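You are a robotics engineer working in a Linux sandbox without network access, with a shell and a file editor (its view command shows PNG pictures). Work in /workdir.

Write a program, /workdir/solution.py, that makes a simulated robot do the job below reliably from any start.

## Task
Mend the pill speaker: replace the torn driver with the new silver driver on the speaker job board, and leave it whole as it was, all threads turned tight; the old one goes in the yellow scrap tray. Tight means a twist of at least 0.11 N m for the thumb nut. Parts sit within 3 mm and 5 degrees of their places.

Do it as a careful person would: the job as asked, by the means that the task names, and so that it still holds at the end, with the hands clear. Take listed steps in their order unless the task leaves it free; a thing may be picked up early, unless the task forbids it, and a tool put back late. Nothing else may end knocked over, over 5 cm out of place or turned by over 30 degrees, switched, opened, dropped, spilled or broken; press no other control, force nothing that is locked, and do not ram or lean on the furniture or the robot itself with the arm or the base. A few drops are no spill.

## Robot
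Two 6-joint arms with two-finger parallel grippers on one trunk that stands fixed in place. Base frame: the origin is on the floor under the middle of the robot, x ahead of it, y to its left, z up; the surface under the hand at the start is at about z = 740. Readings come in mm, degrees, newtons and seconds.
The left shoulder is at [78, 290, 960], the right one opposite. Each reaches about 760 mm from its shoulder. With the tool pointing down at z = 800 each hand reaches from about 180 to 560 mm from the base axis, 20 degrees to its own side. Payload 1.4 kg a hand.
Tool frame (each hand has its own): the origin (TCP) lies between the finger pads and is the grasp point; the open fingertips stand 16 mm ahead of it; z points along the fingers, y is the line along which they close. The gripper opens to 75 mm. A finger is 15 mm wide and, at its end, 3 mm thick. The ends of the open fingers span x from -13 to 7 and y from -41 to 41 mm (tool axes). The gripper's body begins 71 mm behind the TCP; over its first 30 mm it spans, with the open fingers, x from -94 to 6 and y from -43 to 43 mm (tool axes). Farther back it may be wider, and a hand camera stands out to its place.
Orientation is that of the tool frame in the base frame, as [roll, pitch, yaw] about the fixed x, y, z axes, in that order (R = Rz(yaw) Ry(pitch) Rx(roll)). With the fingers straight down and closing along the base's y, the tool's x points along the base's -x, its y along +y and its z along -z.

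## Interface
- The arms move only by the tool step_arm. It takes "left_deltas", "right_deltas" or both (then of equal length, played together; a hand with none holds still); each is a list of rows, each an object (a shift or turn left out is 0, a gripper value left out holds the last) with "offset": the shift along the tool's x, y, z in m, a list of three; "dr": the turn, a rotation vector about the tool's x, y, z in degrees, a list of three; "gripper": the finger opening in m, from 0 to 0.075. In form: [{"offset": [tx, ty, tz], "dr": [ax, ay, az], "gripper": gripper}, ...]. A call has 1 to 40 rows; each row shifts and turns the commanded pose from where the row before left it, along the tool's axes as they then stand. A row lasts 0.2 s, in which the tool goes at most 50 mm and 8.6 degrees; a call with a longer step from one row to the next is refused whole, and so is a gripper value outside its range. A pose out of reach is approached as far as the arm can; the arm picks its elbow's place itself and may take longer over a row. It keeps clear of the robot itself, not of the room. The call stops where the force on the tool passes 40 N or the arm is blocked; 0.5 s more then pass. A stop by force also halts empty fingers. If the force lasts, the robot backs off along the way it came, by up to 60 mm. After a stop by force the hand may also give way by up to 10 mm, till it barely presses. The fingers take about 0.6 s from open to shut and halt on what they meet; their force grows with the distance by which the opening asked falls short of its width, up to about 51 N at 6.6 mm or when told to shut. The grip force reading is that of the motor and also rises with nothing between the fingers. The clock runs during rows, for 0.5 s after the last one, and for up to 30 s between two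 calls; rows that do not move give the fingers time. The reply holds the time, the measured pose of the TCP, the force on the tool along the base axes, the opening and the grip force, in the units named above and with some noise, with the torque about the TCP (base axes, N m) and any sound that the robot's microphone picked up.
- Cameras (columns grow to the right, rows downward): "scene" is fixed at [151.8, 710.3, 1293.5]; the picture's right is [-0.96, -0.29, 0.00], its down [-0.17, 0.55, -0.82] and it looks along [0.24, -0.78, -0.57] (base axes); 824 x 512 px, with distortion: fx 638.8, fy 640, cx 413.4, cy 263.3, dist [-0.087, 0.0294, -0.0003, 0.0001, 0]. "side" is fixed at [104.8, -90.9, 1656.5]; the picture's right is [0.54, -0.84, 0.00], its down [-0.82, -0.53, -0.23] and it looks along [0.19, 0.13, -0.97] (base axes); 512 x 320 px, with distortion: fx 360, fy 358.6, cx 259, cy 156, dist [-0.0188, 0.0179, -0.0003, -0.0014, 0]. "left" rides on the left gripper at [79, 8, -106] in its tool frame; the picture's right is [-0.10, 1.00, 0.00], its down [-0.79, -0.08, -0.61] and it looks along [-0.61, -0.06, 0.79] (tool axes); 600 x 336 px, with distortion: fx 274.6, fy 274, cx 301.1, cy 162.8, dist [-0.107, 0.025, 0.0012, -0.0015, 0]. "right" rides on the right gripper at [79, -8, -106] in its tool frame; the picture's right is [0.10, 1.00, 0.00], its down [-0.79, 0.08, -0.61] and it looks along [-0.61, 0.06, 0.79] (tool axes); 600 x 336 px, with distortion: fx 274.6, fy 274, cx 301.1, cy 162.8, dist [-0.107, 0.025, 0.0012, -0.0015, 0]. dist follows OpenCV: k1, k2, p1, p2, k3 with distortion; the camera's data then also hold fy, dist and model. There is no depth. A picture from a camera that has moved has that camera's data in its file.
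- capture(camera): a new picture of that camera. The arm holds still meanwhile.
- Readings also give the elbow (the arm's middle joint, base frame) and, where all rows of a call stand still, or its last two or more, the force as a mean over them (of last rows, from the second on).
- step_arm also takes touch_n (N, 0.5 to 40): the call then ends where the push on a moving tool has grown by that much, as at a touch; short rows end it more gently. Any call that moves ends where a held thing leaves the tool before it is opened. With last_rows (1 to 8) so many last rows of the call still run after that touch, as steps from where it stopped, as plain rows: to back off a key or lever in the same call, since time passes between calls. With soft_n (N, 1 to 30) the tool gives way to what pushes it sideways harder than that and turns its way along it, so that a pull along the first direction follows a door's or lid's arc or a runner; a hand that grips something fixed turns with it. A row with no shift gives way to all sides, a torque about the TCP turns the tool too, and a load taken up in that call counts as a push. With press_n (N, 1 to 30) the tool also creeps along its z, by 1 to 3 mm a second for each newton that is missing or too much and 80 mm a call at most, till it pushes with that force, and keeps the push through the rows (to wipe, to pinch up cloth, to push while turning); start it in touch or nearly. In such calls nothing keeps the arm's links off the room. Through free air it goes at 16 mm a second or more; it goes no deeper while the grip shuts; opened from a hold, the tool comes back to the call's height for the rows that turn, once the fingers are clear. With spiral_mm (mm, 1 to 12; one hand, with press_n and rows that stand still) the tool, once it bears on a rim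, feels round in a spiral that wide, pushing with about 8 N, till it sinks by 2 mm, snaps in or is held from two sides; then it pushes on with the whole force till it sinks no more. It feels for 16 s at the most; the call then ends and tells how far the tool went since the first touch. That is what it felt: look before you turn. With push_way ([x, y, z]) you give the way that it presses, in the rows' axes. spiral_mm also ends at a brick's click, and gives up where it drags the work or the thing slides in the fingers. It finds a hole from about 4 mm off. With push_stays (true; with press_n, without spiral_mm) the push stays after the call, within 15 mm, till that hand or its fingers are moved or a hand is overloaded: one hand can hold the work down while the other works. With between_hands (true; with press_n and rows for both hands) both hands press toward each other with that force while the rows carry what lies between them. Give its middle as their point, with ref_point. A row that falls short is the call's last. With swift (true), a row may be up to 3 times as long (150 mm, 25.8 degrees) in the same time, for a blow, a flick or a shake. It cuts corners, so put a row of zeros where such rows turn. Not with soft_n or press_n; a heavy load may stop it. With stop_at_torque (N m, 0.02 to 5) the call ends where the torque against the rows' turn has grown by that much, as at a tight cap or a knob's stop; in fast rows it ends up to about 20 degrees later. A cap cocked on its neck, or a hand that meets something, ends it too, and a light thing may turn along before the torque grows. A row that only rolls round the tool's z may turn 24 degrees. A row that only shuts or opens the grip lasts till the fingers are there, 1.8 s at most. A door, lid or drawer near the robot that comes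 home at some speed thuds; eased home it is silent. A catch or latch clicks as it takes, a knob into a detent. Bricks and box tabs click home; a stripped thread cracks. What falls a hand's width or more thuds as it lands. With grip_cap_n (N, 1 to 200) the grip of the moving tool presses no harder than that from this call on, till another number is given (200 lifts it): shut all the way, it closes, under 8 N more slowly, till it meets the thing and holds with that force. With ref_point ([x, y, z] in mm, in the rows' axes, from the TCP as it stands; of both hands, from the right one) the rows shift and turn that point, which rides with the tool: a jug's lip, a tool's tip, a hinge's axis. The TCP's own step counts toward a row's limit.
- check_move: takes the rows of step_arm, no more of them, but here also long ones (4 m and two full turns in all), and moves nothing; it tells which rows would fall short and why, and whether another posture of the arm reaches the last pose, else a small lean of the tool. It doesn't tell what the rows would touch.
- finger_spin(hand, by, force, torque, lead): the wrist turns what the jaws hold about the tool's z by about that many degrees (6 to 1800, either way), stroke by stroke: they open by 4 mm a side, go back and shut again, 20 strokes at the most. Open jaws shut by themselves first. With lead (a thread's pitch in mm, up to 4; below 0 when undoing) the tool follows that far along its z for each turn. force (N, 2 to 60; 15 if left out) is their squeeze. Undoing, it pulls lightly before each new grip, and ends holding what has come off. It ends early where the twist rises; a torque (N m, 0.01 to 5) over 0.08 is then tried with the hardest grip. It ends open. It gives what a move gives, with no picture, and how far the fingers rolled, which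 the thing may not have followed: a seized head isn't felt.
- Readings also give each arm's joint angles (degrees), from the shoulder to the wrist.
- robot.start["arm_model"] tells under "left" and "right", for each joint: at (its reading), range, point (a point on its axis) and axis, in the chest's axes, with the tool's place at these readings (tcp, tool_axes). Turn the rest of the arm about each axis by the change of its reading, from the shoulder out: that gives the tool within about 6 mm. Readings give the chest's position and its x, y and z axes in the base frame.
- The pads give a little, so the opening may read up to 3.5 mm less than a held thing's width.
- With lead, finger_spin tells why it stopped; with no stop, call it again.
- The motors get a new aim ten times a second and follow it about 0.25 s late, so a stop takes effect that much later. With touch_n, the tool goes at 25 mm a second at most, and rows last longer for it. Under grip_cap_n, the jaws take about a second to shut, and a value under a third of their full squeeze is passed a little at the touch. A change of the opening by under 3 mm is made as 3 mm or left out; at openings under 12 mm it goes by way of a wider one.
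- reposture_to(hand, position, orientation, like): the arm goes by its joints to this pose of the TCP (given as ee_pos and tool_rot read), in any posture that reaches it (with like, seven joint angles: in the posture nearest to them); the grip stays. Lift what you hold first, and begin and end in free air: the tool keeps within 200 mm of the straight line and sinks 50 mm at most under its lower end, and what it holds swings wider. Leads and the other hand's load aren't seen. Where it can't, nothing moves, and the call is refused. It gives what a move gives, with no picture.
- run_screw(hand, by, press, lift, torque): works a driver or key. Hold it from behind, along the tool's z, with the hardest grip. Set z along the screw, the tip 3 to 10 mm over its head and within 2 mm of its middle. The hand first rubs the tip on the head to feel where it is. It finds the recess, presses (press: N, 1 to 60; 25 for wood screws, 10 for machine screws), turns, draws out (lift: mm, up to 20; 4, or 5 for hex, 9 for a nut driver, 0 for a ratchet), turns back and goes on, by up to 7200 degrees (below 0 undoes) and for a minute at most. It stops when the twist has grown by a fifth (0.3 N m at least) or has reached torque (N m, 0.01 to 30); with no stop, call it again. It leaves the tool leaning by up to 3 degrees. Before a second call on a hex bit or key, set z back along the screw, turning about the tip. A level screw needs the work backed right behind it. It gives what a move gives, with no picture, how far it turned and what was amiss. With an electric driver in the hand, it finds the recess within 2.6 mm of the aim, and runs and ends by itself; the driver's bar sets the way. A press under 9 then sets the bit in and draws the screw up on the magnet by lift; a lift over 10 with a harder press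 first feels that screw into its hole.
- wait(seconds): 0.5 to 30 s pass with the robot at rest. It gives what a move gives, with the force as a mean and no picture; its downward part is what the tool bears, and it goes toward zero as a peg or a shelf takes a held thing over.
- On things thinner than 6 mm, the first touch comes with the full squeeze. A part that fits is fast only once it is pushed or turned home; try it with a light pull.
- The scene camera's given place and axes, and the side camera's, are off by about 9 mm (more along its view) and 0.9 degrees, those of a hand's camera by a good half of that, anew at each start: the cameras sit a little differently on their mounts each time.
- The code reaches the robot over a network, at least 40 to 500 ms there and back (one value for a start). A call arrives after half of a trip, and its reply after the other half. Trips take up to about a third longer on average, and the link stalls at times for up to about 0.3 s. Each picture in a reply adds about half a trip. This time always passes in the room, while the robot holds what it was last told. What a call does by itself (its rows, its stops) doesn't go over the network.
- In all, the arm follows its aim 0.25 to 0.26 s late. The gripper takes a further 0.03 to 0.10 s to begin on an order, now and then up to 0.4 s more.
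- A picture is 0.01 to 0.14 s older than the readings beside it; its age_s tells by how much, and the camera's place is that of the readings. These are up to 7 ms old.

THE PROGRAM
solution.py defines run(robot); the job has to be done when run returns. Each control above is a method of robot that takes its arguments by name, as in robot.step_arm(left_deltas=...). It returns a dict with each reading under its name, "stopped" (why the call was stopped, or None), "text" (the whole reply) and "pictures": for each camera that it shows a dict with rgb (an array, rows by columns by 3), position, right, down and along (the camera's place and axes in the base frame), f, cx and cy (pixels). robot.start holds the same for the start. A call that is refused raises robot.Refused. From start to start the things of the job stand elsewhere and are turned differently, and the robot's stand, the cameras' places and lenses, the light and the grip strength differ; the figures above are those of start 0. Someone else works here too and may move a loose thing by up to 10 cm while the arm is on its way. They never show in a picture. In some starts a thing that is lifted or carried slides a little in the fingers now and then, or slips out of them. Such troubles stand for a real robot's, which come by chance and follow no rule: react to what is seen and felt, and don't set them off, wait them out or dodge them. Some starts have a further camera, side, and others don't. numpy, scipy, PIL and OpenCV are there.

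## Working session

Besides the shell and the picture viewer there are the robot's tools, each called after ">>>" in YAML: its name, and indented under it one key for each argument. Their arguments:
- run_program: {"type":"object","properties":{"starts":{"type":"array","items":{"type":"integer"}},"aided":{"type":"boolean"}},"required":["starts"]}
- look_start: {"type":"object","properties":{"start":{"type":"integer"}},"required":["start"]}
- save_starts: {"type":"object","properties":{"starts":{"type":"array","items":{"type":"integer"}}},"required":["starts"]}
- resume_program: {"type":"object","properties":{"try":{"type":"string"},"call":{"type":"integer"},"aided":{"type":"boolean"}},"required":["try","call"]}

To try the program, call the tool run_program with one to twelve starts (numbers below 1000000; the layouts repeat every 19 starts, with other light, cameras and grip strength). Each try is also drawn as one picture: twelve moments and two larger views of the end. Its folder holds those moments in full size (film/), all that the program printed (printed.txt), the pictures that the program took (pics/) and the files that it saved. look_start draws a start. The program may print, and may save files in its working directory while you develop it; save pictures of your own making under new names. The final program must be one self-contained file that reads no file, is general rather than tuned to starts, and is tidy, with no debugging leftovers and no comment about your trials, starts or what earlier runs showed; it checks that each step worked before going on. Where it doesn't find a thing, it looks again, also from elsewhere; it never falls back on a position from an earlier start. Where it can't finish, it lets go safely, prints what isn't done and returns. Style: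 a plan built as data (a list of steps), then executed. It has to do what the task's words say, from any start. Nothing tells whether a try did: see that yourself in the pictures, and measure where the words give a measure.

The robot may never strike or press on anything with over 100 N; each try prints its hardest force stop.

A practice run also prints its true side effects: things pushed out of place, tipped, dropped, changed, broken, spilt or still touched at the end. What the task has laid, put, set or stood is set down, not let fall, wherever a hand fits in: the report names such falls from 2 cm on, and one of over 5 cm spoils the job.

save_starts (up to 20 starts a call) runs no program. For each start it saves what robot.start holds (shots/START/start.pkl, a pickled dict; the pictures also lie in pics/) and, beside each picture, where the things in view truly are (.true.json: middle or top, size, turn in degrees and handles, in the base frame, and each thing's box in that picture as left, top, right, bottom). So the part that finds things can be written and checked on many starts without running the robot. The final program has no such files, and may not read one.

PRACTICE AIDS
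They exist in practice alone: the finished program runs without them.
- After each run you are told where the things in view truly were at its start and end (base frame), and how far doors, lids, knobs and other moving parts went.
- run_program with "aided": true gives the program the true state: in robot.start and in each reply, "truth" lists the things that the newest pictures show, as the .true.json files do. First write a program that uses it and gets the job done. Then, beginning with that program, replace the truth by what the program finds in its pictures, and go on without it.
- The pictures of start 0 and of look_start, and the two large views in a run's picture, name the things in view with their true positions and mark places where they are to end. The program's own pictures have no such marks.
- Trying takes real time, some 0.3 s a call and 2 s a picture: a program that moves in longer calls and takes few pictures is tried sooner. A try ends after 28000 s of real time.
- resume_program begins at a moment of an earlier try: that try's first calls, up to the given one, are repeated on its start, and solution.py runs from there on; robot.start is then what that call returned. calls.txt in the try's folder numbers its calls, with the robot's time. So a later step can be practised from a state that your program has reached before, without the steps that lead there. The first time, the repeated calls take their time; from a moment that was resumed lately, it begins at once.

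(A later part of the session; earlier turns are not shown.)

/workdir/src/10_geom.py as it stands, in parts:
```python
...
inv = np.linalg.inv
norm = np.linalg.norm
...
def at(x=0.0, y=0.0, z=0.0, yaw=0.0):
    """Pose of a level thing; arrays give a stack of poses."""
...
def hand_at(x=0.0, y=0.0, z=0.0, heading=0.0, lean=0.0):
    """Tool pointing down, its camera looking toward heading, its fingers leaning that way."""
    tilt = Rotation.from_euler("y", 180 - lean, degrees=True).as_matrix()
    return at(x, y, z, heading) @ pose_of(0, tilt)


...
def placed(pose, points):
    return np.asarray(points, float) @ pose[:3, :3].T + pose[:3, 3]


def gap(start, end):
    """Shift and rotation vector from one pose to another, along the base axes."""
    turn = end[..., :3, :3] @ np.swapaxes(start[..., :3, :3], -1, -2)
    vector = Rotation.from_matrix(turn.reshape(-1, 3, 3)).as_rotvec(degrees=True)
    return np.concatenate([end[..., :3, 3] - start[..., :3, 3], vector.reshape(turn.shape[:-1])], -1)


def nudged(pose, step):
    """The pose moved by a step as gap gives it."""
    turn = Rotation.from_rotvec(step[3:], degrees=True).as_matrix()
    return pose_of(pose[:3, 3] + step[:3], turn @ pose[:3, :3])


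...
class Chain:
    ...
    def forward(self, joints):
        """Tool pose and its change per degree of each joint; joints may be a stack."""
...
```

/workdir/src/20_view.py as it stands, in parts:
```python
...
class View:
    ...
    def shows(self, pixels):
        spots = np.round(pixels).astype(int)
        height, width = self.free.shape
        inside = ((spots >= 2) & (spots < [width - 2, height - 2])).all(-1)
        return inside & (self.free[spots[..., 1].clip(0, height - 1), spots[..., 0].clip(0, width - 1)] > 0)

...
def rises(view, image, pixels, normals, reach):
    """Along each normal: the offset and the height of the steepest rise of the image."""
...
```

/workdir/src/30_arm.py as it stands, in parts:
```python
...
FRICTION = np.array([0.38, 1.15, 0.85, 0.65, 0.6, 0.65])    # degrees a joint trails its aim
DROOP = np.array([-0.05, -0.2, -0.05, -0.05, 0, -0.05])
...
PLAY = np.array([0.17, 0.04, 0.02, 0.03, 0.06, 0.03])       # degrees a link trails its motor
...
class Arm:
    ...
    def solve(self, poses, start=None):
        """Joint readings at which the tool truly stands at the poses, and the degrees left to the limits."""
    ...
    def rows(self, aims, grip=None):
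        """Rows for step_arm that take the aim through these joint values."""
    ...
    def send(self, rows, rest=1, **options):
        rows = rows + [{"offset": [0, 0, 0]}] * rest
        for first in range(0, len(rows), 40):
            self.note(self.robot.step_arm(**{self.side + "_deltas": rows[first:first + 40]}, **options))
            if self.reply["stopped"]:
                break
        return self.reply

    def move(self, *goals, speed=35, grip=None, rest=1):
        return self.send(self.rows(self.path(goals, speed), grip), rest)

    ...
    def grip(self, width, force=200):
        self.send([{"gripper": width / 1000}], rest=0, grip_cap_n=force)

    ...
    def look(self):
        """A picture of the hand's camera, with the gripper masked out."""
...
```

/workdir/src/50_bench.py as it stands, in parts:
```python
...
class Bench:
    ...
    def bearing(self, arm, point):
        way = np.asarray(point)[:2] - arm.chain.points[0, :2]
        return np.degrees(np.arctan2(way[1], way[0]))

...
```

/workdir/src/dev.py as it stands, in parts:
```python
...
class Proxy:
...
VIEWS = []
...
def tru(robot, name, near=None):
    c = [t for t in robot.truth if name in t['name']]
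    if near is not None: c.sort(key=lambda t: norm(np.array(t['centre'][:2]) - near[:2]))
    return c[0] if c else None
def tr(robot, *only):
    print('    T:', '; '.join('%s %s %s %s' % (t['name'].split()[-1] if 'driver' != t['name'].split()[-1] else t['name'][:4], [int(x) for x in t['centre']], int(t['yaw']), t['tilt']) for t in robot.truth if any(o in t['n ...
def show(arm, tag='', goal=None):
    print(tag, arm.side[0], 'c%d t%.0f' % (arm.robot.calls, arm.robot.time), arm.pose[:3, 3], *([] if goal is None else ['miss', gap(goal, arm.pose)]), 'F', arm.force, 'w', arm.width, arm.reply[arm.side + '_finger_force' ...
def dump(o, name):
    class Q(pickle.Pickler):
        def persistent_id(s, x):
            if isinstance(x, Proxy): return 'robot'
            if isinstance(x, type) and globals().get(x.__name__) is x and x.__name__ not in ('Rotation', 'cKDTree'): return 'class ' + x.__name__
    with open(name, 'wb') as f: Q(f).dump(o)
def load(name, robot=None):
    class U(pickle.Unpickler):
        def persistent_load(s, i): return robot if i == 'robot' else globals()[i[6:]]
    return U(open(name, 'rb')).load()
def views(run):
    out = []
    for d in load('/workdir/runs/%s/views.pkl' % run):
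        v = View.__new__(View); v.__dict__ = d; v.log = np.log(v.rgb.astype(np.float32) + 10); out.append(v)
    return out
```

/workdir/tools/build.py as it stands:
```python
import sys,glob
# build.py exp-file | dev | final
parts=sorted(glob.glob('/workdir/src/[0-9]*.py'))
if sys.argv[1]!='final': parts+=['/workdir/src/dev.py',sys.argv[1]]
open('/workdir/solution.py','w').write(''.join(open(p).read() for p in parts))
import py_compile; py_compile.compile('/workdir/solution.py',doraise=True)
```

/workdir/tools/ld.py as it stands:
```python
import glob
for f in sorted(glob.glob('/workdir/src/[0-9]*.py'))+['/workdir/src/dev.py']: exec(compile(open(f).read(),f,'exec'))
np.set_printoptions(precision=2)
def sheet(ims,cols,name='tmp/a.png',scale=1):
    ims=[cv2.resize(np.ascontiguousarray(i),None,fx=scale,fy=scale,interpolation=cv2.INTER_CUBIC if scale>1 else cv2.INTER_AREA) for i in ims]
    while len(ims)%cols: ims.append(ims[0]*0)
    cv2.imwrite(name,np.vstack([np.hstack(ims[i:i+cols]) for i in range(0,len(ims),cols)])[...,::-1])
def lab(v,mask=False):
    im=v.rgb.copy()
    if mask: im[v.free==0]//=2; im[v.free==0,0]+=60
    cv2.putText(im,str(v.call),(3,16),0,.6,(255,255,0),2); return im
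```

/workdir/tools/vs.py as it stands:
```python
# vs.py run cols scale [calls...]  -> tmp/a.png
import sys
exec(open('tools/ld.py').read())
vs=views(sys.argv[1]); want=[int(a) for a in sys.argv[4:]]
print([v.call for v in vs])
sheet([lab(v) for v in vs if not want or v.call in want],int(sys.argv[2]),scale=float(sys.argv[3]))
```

View /workdir/runs/016_start0/film.png

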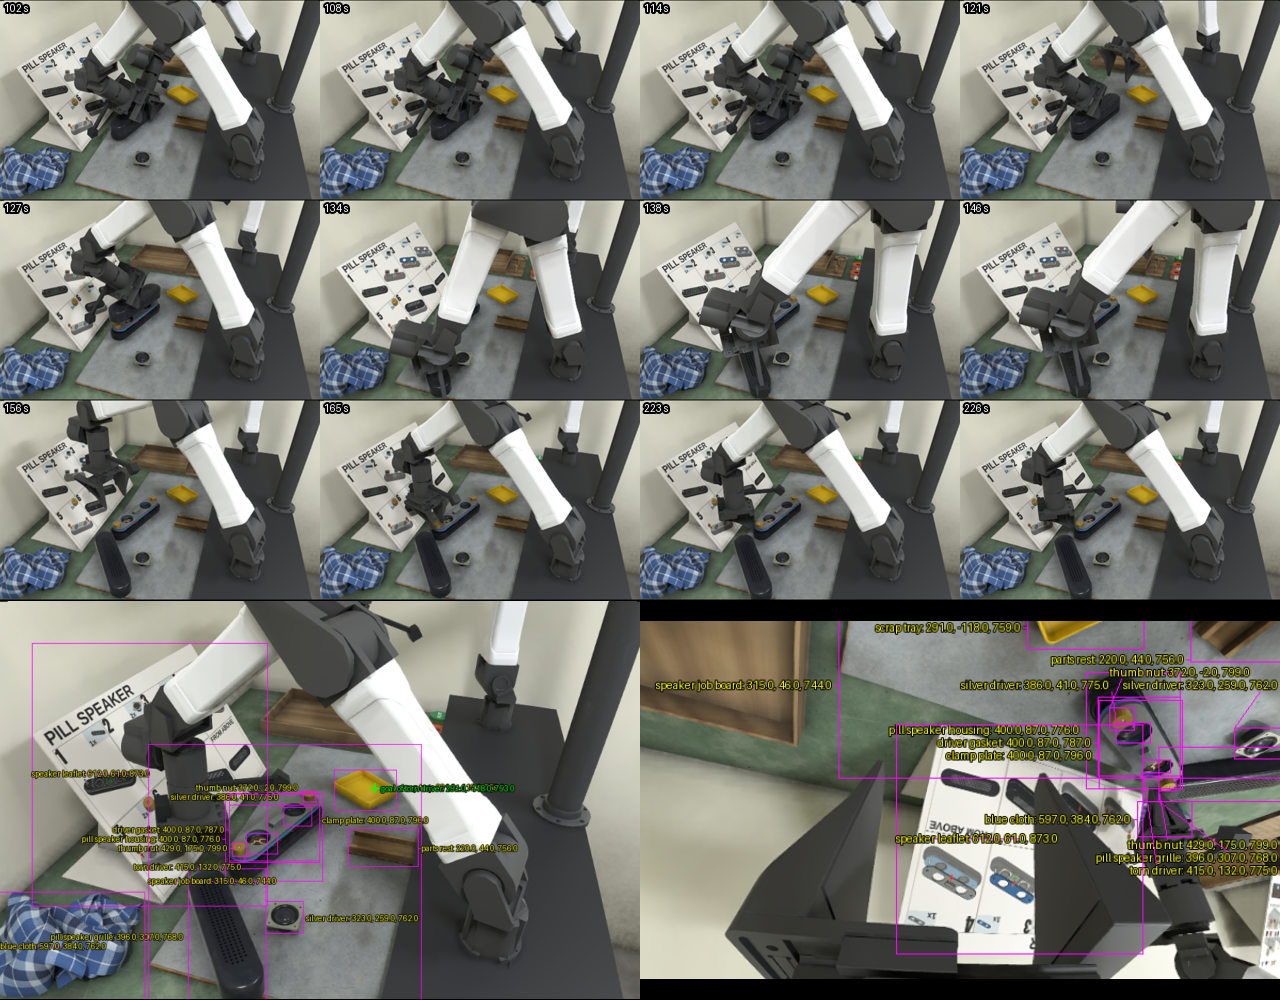

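```bash
cd /workdir && cat > exp/e7.py <<'EOF'
def run(robot):
    robot = Proxy(robot, 101); b = load('/workdir/runs/016_start0/atnut.pkl', robot); L, R = b.arms
    try:
        S = b.speaker
        p = placed(S, [93, 0, 62]); t0 = np.array([436., 179, 799]); h = b.bearing(L, p)
        def sweep(p, a, c, rise=0):
            n = int(abs(c - a) / 6.9) + 1
            return [hand_at(p[0], p[1], p[2] + rise * k / n, a + (c - a) * k / n) for k in range(1, n + 1)]
        last = h
        for k in range(6):
            L.move(*sweep(p, last, h - 95), speed=21, grip=40); show(L, 'back', hand_at(*p, h - 95)); L.look()
            L.grip(0, 20); show(L, 'shut', hand_at(*p, h - 95))
            L.move(*sweep(p, h - 95, h + 95, 0.5), speed=21); show(L, 'turn', hand_at(*p, h + 95)); print('   lag', L.aim - L.joints, L.reply['left_moment'])
            last = h + 95
            L.grip(40); L.look(); tr(robot, 'housing', 'nut')
            t = np.array(tru(robot, 'nut', t0)['centre']); p = p + t - t0; t0 = t
    finally:
        dump(VIEWS, 'views.pkl')
EOF
python tools/build.py exp/e7.py
```

```text
(no output)
```

>>> resume_program:
  try: "016_start0"
  call: 101
  aided: true

```text
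start 0: the program ran to its end; ended at 274 s after 36 calls; force stops 0; side effects: none; picture: runs/017_start0/film.png
truly, at the start (base frame, mm): pill speaker housing middle [405.0, 91.0, 776.0], turned -109.0 degrees; silver driver middle [323.0, 259.0, 762.0], turned -83.0 degrees; pill speaker grille middle [405.0, 91.0, 790.0], turned -109.0 degrees; yellow scrap tray top [291.0, -118.0, 753.0], turned 148.0 degrees; scrap tray middle [291.0, -118.0, 759.0], turned -32.0 degrees; speaker job board middle [315.0, 46.0, 744.0], turned -89.0 degrees; parts rest middle [220.0, 44.0, 756.0], turned -89.0 degrees; solder reel middle [181.0, -340.0, 754.0], turned -85.0 degrees; speaker leaflet middle [612.0, 61.0, 873.0], turned -90.0 degrees; solder reel middle [181.0, -426.0, 754.0], turned -94.0 degrees; wooden caddy middle [421.0, -430.0, 762.0], turned -90.0 degrees
truly, at the end (base frame, mm): pill speaker housing middle [405.0, 92.0, 776.0], turned -108.0 degrees; silver driver middle [323.0, 259.0, 762.0], turned -83.0 degrees; silver driver middle [389.0, 46.0, 775.0], turned -108.0 degrees; driver gasket middle [405.0, 92.0, 787.0], turned -108.0 degrees; clamp plate middle [405.0, 92.0, 796.0], turned -108.0 degrees; thumb nut middle [434.0, 180.0, 801.0], turned -124.0 degrees; thumb nut middle [375.0, 3.0, 799.0], turned -108.0 degrees; pill speaker grille middle [404.0, 292.0, 768.0], turned -50.0 degrees; torn driver middle [420.0, 137.0, 775.0], turned -108.0 degrees; yellow scrap tray top [291.0, -118.0, 753.0], turned 148.0 degrees; speaker job board middle [315.0, 46.0, 744.0], turned -89.0 degrees; speaker leaflet middle [612.0, 61.0, 873.0], turned -90.0 degrees; scrap tray middle [291.0, -118.0, 759.0], turned -32.0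 degrees; parts rest middle [220.0, 44.0, 756.0], turned -89.0 degrees; blue cloth middle [597.0, 384.0, 762.0], its own corners [[616.0, 322.0, 741.0], [536.0, 291.0, 758.0], [568.0, 447.0, 741.0], [738.0, 339.0, 760.0]], 19% lying open; solder reel middle [181.0, -340.0, 754.0], turned -85.0 degrees
181.7 809. ] miss [ 0.5  0.6 -2.  -0.  -0.5 -0.3] F [ 4.2 -1.2 -0.5] w 20.1 17.5
turn l c105 t184 [440.7 183.4 809.4] miss [ 0.6  2.2 -1.6 -0.  -0.1 -0.6] F [ 5.2 -1.6  0.1] w 18.9 16.1
   lag [-0.2 -1.6  0.7 -0.3  0.   1.5] [-0.05, -0.12, -0.05]
    T: housing [405, 91, 776] -109 0; nut [435, 179, 799] 55 0
back l c108 t192 [438.1 185.1 809.1] miss [-1.   3.9 -1.9  0.4  0.3  0.5] F [ 5.5 -2.  -0.9] w 40.0 0.1
shut l c110 t195 [439.5 182.7 809. ] miss [ 0.4  1.5 -2.   0.3 -0.1 -0.3] F [ 5.5 -1.6 -0.8] w 19.7 16.8
turn l c111 t202 [439.5 182.9 809.3] miss [ 0.5  1.7 -1.7  0.  -0.3 -0.5] F [ 5.8 -0.9 -0.9] w 18.9 18.9
   lag [-0.2 -1.4  0.4  0.1 -0.1  1.3] [0.07, -0.04, -0.12]
    T: housing [405, 91, 776] -109 0; nut [434, 180, 800] -123 0
back l c114 t210 [435.5 184.3 809.3] miss [-2.6  2.1 -2.7  0.3  0.3  0.5] F [ 6.5 -1.  -1.6] w 40.0 0.1
shut l c116 t213 [439.4 182.2 809.6] miss [ 1.3  0.  -2.4  0.1 -0.5 -0.4] F [ 5.6 -2.  -0.8] w 19.7 16.2
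turn l c117 t220 [439.5 183.3 810. ] miss [ 1.4  1.1 -2.   0.1 -0.2 -0.7] F [ 6.1 -1.4 -0.7] w 18.9 19.6
   lag [-0.3 -1.8  0.9 -0.2 -0.1  1.5] [-0.01, -0.13, -0.04]
    T: housing [405, 91, 776] -108 0; nut [434, 180, 800] 56 0
back l c120 t228 [436.2 184.7 809.2] miss [-1.9  2.5 -2.8  0.6  0.2  0.4] F [ 6.4 -2.3 -0.6] w 39.8 0.1
shut l c122 t230 [439.2 182.1 809.4] miss [ 1.1 -0.1 -2.6  0.2 -0.5 -0.2] F [ 5.2 -1.7 -0.9] w 19.7 16.6
turn l c123 t237 [439.2 183.7 810. ] miss [ 1.1  1.5 -2.   0.  -0.4 -0.5] F [ 5.5 -2.   0. ] w 18.9 17.9
   lag [-0.3 -1.5  0.4  0.2 -0.1  1.3] [0.05, -0.07, -0.08]
    T: housing [405, 92, 776] -108 0; nut [434, 180, 800] -125 0
back l c126 t245 [436.6 184.7 809.2] miss [-1.5  2.5 -2.8  0.5  0.2  0.3] F [ 5.9 -2.4 -1.5] w 39.8 0.0
shut l c128 t248 [438.8 181.5 809.5] miss [ 0.7 -0.7 -2.5  0.3 -0.5 -0.5] F [ 5.1 -1.8 -0.7] w 19.6 16.8
turn l c129 t255 [439.1 183.4 810. ] miss [ 1.   1.2 -2.   0.2 -0.3 -0.5] F [ 6.5 -1.   0.9] w 18.9 17.9
   lag [-0.3 -1.6  0.6 -0.  -0.2  1.2] [0.07, -0.03, -0.07]
    T: housing [405, 92, 776] -108 0; nut [434, 180, 801] 56 0
back l c132 t263 [436.7 183.7 809.6] miss [-1.3  1.5 -3.4  0.5  0.4  0.2] F [ 6.2 -2.1 -2.3] w 40.0 0.1
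shut l c134 t265 [439.2 182.7 809.7] miss [ 1.1  0.5 -3.3  0.2 -0.2 -0.4] F [ 5.9 -2.2 -0.8] w 19.7 16.8
turn l c135 t272 [439.  183.6 810.1] miss [ 0.9  1.4 -2.9  0.1 -0.5 -0.6] F [ 4.1 -1.7  0.2] w 18.9 17.5
   lag [-0.3 -1.5  0.3  0.4 -0.2  1.3] [0.04, 0.03, -0.1]
    T: housing [405, 92, 776] -108 0; nut [434, 180, 801] -124 0
```

```bash
cd /workdir
cat > exp/e8.py <<'EOF'
def run(robot):
    robot = Proxy(robot, 101); b = load('/workdir/runs/016_start0/atnut.pkl', robot); L, R = b.arms
    try:
        S = b.speaker
        p = placed(S, [92.5, 0, 63]); t0 = np.array([436., 179, 799]); h = b.bearing(L, p)
        def sweep(arm, p, a, c, step=20):
            n = int(abs(c - a) / step) + 1
            poses = np.array([hand_at(*p, a + (c - a) * k / n) for k in range(n + 1)])
            joints, room = arm.solve(poses)
            pace = np.gradient(joints, axis=0)
            aims = joints + np.clip(pace / 0.3, -1, 1) * (FRICTION + PLAY) * 0.85 + DROOP
            poses = arm.chain.forward(np.vstack([arm.aim, aims[1:]]))[0]; rows = []
            for before, after in zip(poses, poses[1:]):
                whole = gap(before, after); rows.append({'offset': (whole[:3] @ before[:3, :3] / 1000).tolist(), 'dr': (whole[3:] @ before[:3, :3]).tolist()})
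            arm.aim = aims[-1]
            return rows + [{'offset': [0, 0, 0]}]
        W = 102
        L.send([{'gripper': .034}] + sweep(L, p, h, h - W), swift=True)
        for k in range(40):
            L.send([{'gripper': .0175}] + sweep(L, p, h - W, h + W), rest=0, swift=True); m1 = gap(hand_at(*p, h + W), L.pose); w = L.width; f = L.reply['left_finger_force']; lag = L.aim[5] - L.joints[5]
            L.send([{'gripper': .034}] + sweep(L, p, h + W, h - W), rest=0, swift=True); m2 = gap(hand_at(*p, h - W), L.pose)
            L.look(); n = tru(robot, 'nut', t0); t = np.array(n['centre']); p = p + t - t0; t0 = t
            print(k, 'c%d t%.0f' % (robot.calls, robot.time), m1[:3], m2[:3], w, f, '%.1f' % lag, t, n['yaw'], n['tilt'])
            dump(b, 'k%d.pkl' % k)
            if n['tilt'] > 10 or t[2] < 795 or w < 10: break
    finally:
        dump(VIEWS, 'views.pkl')
EOF
python tools/build.py exp/e8.py
```

```text
(no output)
```

>>> resume_program:
  try: "016_start0"
  call: 101
  aided: true

```text
start 0: the program crashed; ended at 274 s after 42 calls; force stops 0; side effects: pill nut a is still touched; picture: runs/018_start0/film.png
truly, at the start (base frame, mm): pill speaker housing middle [405.0, 91.0, 776.0], turned -109.0 degrees; silver driver middle [323.0, 259.0, 762.0], turned -83.0 degrees; pill speaker grille middle [405.0, 91.0, 790.0], turned -109.0 degrees; yellow scrap tray top [291.0, -118.0, 753.0], turned 148.0 degrees; scrap tray middle [291.0, -118.0, 759.0], turned -32.0 degrees; speaker job board middle [315.0, 46.0, 744.0], turned -89.0 degrees; parts rest middle [220.0, 44.0, 756.0], turned -89.0 degrees; solder reel middle [181.0, -340.0, 754.0], turned -85.0 degrees; speaker leaflet middle [612.0, 61.0, 873.0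], turned -90.0 degrees; solder reel middle [181.0, -426.0, 754.0], turned -94.0 degrees; wooden caddy middle [421.0, -430.0, 762.0], turned -90.0 degrees
truly, at the end (base frame, mm): pill speaker housing middle [398.0, 106.0, 776.0], turned -100.0 degrees; silver driver middle [323.0, 259.0, 762.0], turned -83.0 degrees; silver driver middle [389.0, 58.0, 775.0], turned -100.0 degrees; driver gasket middle [398.0, 106.0, 787.0], turned -100.0 degrees; clamp plate middle [398.0, 106.0, 796.0], turned -100.0 degrees; thumb nut middle [414.0, 197.0, 804.0], turned 35.0 degrees; thumb nut middle [381.0, 14.0, 799.0], turned -100.0 degrees; pill speaker grille middle [406.0, 294.0, 768.0], turned -48.0 degrees; torn driver middle [406.0, 153.0, 775.0], turned -100.0 degrees; yellow scrap tray top [291.0, -118.0, 753.0], turned 148.0 degrees; speaker job board middle [315.0, 46.0, 744.0], turned -89.0 degrees; scrap tray middle [291.0, -118.0, 759.0], turned -32.0 degrees; speaker leaflet middle [612.0, 61.0, 873.0], turned -90.0 degrees; parts rest middle [220.0, 44.0, 756.0], turned -89.0 degrees; blue cloth middle [597.0, 384.0, 762.0], its own corners [[616.0, 322.0, 741.0], [536.0, 291.0, 758.0], [568.0, 447.0, 741.0], [738.0, 339.0, 760.0]], 19% lying open; solder reel middle [181.0, -340.0, 754.0], turned -85.0 degrees
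0 c105 t181 [-1.1 -0.9 -2.4] [-1.5  7.2 -2.7] 20.2 20.3 2.0 [434. 180. 799.] 84.0 0
1 c108 t188 [-0.7 -1.  -2.5] [-2.3  7.6 -2.7] 19.2 10.2 2.1 [433. 182. 800.] -79.0 0
2 c111 t196 [-2.1  0.4 -3.4] [-2.5  5.5 -3.7] 19.9 19.3 1.9 [430. 184. 800.] 113.0 0
3 c114 t203 [ 0.3 -0.6 -3.3] [-1.7  6.2 -3.3] 20.1 19.1 1.9 [430. 185. 801.] -50.0 0
4 c117 t211 [ 0.5 -0.1 -3.8] [-0.7  6.2 -3.9] 19.0 14.8 1.4 [429. 187. 801.] 138.0 0
5 c120 t218 [ 2.2 -0.2 -3.3] [-0.1  5.2 -2.9] 19.0 11.8 1.9 [430. 188. 801.] -39.0 0
6 c123 t226 [ 0.   1.3 -2.3] [-0.9  6.4 -2.8] 19.0 15.7 2.0 [429. 190. 802.] 149.0 0
7 c126 t233 [-1.7 -0.1 -4.3] [-2.9  5.2 -3.1] 20.1 19.7 1.8 [426. 191. 802.] -13.0 0
8 c129 t241 [ 0.7  1.3 -2.6] [-1.1  6.7 -2.9] 19.2 10.3 2.1 [425. 192. 803.] -171.0 0
9 c132 t248 [-2.2  1.6 -3.4] [-2.4  3.4 -2.5] 19.0 14.8 2.2 [421. 195. 803.] 10.0 0
10 c135 t256 [-0.1  1.8 -2.6] [-1.4  6.9 -1.7] 19.9 19.8 1.9 [420. 196. 804.] -153.0 0
11 c138 t263 [-0.7 -1.8 -2.2] [-1.5  6.2 -2.4] 19.0 11.9 1.6 [419. 197. 804.] 29.0 0
   ! 139 step_arm stopped in row 13 (left hand): the held thing left the tool; the commanded pose is now the measured one None
12 c141 t271 [-4.6 12.9 -3.1] [-1.5  3.1 -0.3] 16.3 0.9 0.0 [412. 198. 804.] 35.0 0
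   ! 142 step_arm stopped in row 8 (left hand): the held thing left the tool; the commanded pose is now the measured one None
Traceback (most recent call last):
  File "solution.py", line 678, in run
    L.send([{'gripper': .034}] + sweep(L, p, h + W, h - W), rest=0, swift=True); m2 = gap(hand_at(*p, h - W), L.pose)
    ~~~~~~^^^^^^^^^^^^^^^^^^^^^^^^^^^^^^^^^^^^^^^^^^^^^^^^^^^^^^^^^^^^^^^^^^^^^
  File "solution.py", line 441, in send
    self.note(self.robot.step_arm(**{self.side + "_deltas": rows[first:first + 40]}, **options))
              ~~~~~~~~~~~~~~~~~~~^^^^^^^^^^^^^^^^^^^^^^^^^^^^^^^^^^^^^^^^^^^^^^^^^^^^^^^^^^^^^^
  File "solution.py", line 625, in call
    rep = f(**kw); s.keep(rep)
Refused: row 2 steps farther than a row can; nothing moved
```

```bash
cd /workdir
python tools/vs.py 018_start0 3 0.9 105 117 129 135 138 141
```

```text
[105, 108, 111, 114, 117, 120, 123, 126, 129, 132, 135, 138, 141]
```

View /workdir/tmp/a.png

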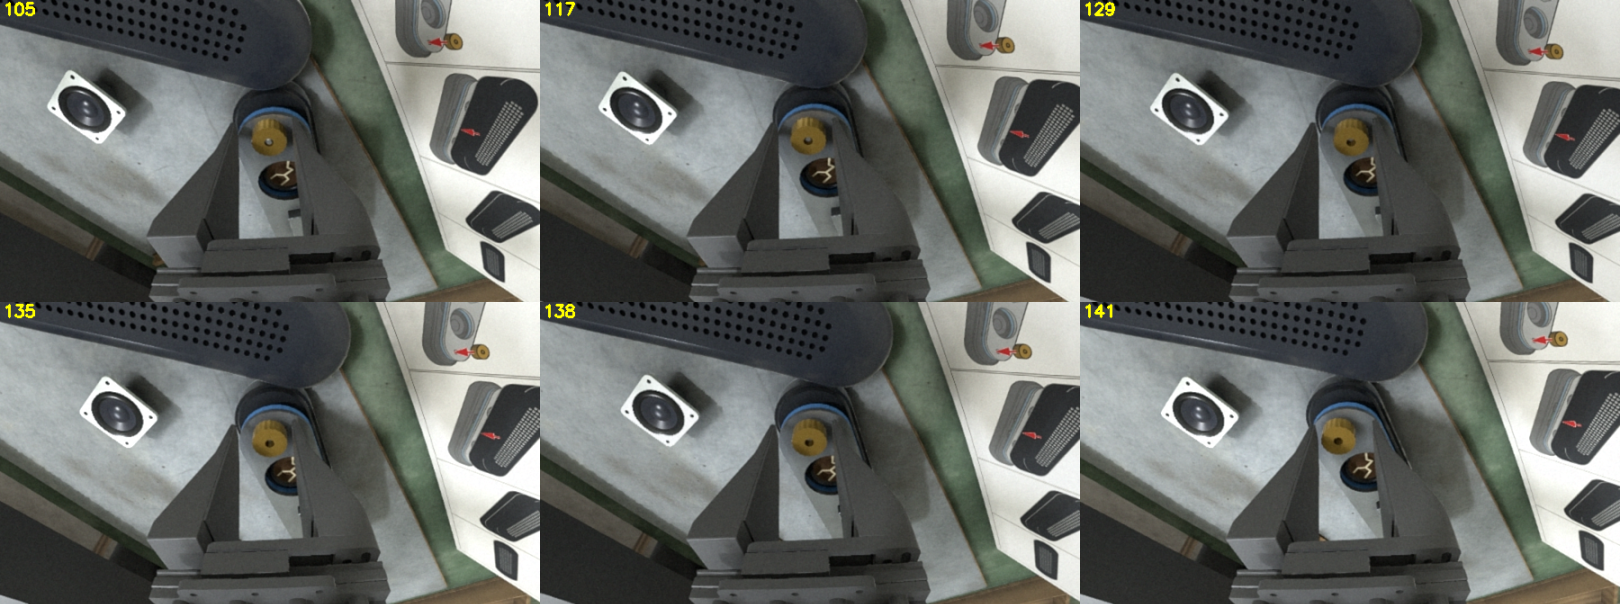

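```bash
cd /workdir && cat > src/25_fit.py <<'EOF'


# ---------------------------------------------------------------- fitting shapes to pictures

def ring(radius, z, x=0.0, count=32):
    angles = np.linspace(0, 2 * np.pi, count, endpoint=False)
    return np.c_[x + radius * np.cos(angles), radius * np.sin(angles), np.full(count, float(z))]


def pill(length, width, z):
    points = ring(width / 2, z, count=34)
    points[:, 0] += np.sign(points[:, 0]) * (length - width) / 2
    return points


def box(length, width, z):
    return np.array([[1, 1, 0], [-1, 1, 0], [-1, -1, 0], [1, -1, 0]]) * [length / 2, width / 2, 0] + [0, 0, z]


def outline(view, pose, solid):
    """Points about 3 pixels apart on the outline of a convex solid, their pixels and the outward normals."""
    local = placed(inv(view.pose) @ pose, solid)
    flat = local[:, :2] / np.maximum(local[:, 2:], 5) * view.lens[0, 0]
    order = cv2.convexHull(flat.astype(np.float32), returnPoints=False)[:, 0]
    order = np.r_[order, order[0]]
    run = np.r_[0, np.cumsum(norm(np.diff(flat[order], axis=0), axis=1))]
    stops = np.linspace(0.5, run[-1] - 1, int(np.clip(run[-1] / 3, 12, 200)))
    points, ahead = (np.array([np.interp(stops + step, run, column) for column in solid[order].T]).T
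                     for step in (0, 0.3))
    pixels = view.pixels(placed(pose, points))
    along = view.pixels(placed(pose, ahead)) - pixels
    return points, pixels, along[:, ::-1] * [1, -1] / (norm(along, axis=1)[:, None] + 1e-9)


def fit_shape(views, pose, edges, spread, reaches=(10, 6, 3, 2, 2), least=0.02):
    """Move a pose till the edges lie on the pictures' own; returns it and the share of edges that agree.

    Each edge is (convex solid, colour weights): the weighted colour rises on the way out of the solid.
    spread tells how far the pose may be off along and about its own axes."""
    start, spread = pose, np.array(spread, float)
    images = [[view.log @ np.float32(colour) for _, colour in edges] for view in views]
    state, agree = np.zeros(6), 0

    def moved(values):
        return start @ nudged(np.eye(4), values * spread)

    for reach in reaches:
        slopes, misses, total = [], [], 0
        poses = [moved(state + step) for step in 0.01 * np.eye(6)]
        for view, pictures in zip(views, images):
            for (solid, _), image in zip(edges, pictures):
                points, pixels, normals = outline(view, pose, solid)
                shown = view.shows(pixels)
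                offset, height = rises(view, image, pixels, normals, reach)
                good = shown & (height > least) & view.shows(pixels + normals * offset[:, None])
                slopes.append(np.array([((view.pixels(placed(other, points[good])) - pixels[good])
                                         * normals[good]).sum(1) / 0.01 for other in poses]).T)
                misses.append(offset[good])
                total += shown.sum()
        slope, miss = np.vstack(slopes), np.concatenate(misses)
        if len(miss) < 8:
            return pose, 0.0
        step = np.zeros(6)
        for scale in np.geomspace(reach, max(0.4, reach / 6), 6):
            weight = 1 / (1 + ((miss - slope @ step) / scale) ** 2) ** 2
            step = np.linalg.solve(slope.T * weight @ slope + np.eye(6), slope.T @ (weight * miss) - state)
        state = state + step
        pose, agree = moved(state), (abs(miss - slope @ step) < 0.8).sum() / max(total, 20)
    return pose, agree


BRASS, BLUE, LIGHT = np.array([-1, -0.3, 1.3]), np.array([1, 0, -1.0]), np.ones(3) / 3
NUT = np.vstack([ring(10.4, 0), ring(10.4, 10)])
EOF
cat >> src/dev.py <<'EOF'
def drawn(v, pose, solids, im=None, k=3, colour=(255, 0, 255)):
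    if im is None: im = cv2.resize(v.rgb, None, fx=k, fy=k, interpolation=cv2.INTER_CUBIC)
    for s in solids:
        if isinstance(s, tuple): s = s[0]
        px = outline(v, pose, s)[1]
        for p, ok in zip(px, v.shows(px)):
            if ok: cv2.circle(im, tuple(np.round((p + .5) * k - .5).astype(int).tolist()), 1, colour, -1)
    return im
def crop(im, v, point, half=60, k=3):
    c = (v.pixels(point) * k).astype(int); h = half * k
    return np.pad(im, ((2 * h, 2 * h), (2 * h, 2 * h), (0, 0)))[max(c[1] + h, 0):max(c[1] + h, 0) + 2 * h, max(c[0] + h, 0):max(c[0] + h, 0) + 2 * h]
EOF
cat > tools/t5.py <<'EOF'
exec(open('tools/ld.py').read())
ims=[]
for run in ('016_start0','017_start0','018_start0'):
  for v in views(run)[:13]:
    t=[np.array(x['centre']) for x in v.truth if 'nut' in x['name']]; t=min(t,key=lambda c:norm(c-v.tool[:3,3]))
    g=at(t[0]+4,t[1]+2,t[2]-5)
    p,a=fit_shape([v],g,[(NUT,BRASS)],[10,10,0.01,0,0,0])
    p2,a2=fit_shape([v],p,[(NUT,BRASS)],[10,10,10,0,0,0],(3,2,2))
    print(v.call,t,p[:3,3]-t,'%.2f'%a,p2[:3,3]-t,'%.2f'%a2,'tool',(inv(v.tool)@p)[:3,3])
    ims.append(crop(drawn(v,p,[NUT]),v,p[:3,3]+[0,0,5],40))
sheet(ims[::2],5)
EOF
python tools/t5.py
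```

```text
91 [436. 179. 799.] [ 3.88  2.72 -5.  ] 0.86 [ 5.41  1.99 -8.02] 0.97 tool [-0.77 -0.96 54.92]
93 [436. 179. 799.] [ 3.52  3.01 -5.  ] 0.88 [ 5.06  2.05 -8.15] 0.88 tool [-1.74 -0.65 29.37]
101 [436. 179. 799.] [ 4.72  2.85 -5.  ] 0.73 [ 6.27  2.17 -7.87] 0.91 tool [ 2.05 -0.81 16.67]
103 [429. 175. 799.] [ 5.29  3.18 -5.  ] 0.65 [ 6.09  3.78 -6.92] 0.83 tool [21.51  7.88 -0.27]
105 [429. 175. 799.] [ 5.3   3.14 -5.  ] 0.70 [ 5.97  3.69 -6.77] 0.78 tool [21.47  7.83 -0.41]
103 [436. 179. 799.] [ 5.28  2.88 -5.  ] 0.61 [ 3.89  0.77 -8.22] 0.84 tool [-0.34  3.25 14.54]
107 [435. 179. 799.] [ 5.65  3.21 -5.  ] 0.70 [ 5.32  2.36 -3.87] 0.82 tool [ 0.47 -1.99 14.67]
109 [435. 179. 799.] [ 5.69  2.37 -5.  ] 0.77 [ 4.6   0.9  -7.37] 0.79 tool [-2.34  3.13 15.08]
113 [434. 180. 800.] [ 5.46  2.3  -5.  ] 0.75 [ 5.33  1.95 -4.63] 0.78 tool [ 1.02 -0.72 13.56]
115 [434. 180. 800.] [ 6.12  2.45 -5.  ] 0.80 [ 4.99  0.72 -7.76] 0.88 tool [-0.05  4.05 13.91]
119 [434. 180. 800.] [ 5.48  2.45 -5.  ] 0.68 [ 4.95  1.62 -3.8 ] 0.76 tool [ 0.88 -2.4  13.8 ]
121 [434. 180. 800.] [ 5.6   2.43 -5.  ] 0.75 [ 4.74  1.36 -6.92] 0.81 tool [-0.67  3.68 14.05]
125 [434. 180. 800.] [ 4.66  2.46 -5.  ] 0.77 [ 4.6   1.12 -2.81] 0.80 tool [ 1.78  0.46 14.6 ]
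127 [434. 180. 800.] [ 5.24  2.24 -5.  ] 0.89 [ 4.38  0.61 -7.43] 0.77 tool [-1.03  3.19 13.95]
131 [434. 180. 801.] [ 5.29  2.25 -5.  ] 0.78 [ 4.97  1.48 -3.88] 0.76 tool [ 0.87 -2.13 12.81]
133 [434. 180. 801.] [ 5.64  2.6  -5.  ] 0.84 [ 4.56  1.14 -7.67] 0.84 tool [-0.14  2.92 13.37]
137 [434. 180. 801.] [ 5.16  2.82 -5.  ] 0.84 [ 4.69  1.46 -2.78] 0.80 tool [ 0.9  -1.36 14.18]
105 [434. 180. 799.] [ 6.2   2.19 -5.  ] 0.58 [ 4.38 -0.1  -8.56] 0.83 tool [-4.03  3.05 15.16]
108 [433. 182. 800.] [ 5.67  2.3  -5.  ] 0.66 [ 3.76  0.08 -8.53] 0.90 tool [-3.22  4.36 14.02]
111 [430. 184. 800.] [ 6.15  2.52 -5.  ] 0.68 [ 4.39  0.54 -8.11] 0.86 tool [-1.71  1.52 14.04]
114 [430. 185. 801.] [ 5.64  2.43 -5.  ] 0.64 [ 3.79  0.33 -8.42] 0.86 tool [-2.51  4.33 13.31]
117 [429. 187. 801.] [ 6.54  2.89 -5.  ] 0.61 [ 4.86  0.87 -8.13] 0.81 tool [-1.86  2.81 13.8 ]
120 [430. 188. 801.] [ 5.49  2.1  -5.  ] 0.75 [ 4.13  0.6  -7.55] 0.84 tool [-2.23  4.08 14.64]
123 [429. 190. 802.] [ 5.82  2.72 -5.  ] 0.61 [ 4.05  0.65 -8.45] 0.91 tool [-2.1   3.32 13.15]
126 [426. 191. 802.] [ 5.93  2.93 -5.  ] 0.77 [ 4.75  1.5  -7.41] 0.93 tool [-1.76  1.99 14.51]
129 [425. 192. 803.] [ 6.71  2.57 -5.  ] 0.70 [ 5.18  0.76 -7.92] 0.88 tool [-2.98  4.47 13.64]
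132 [421. 195. 803.] [ 6.11  2.36 -5.  ] 0.66 [ 4.61  0.65 -8.02] 0.88 tool [-0.19  0.08 15.23]
135 [420. 196. 804.] [ 5.69  2.8  -5.  ] 0.56 [ 3.78  0.51 -8.78] 0.90 tool [-3.41  3.59 15.12]
138 [419. 197. 804.] [ 5.53  1.72 -5.  ] 0.58 [ 3.94 -0.13 -8.85] 0.93 tool [-3.51  3.39 15.46]
141 [412. 198. 804.] [ 6.04  3.14 -5.  ] 0.53 [ 4.47  0.58 -9.67] 0.90 tool [-3.07 -4.04 17.43]
```

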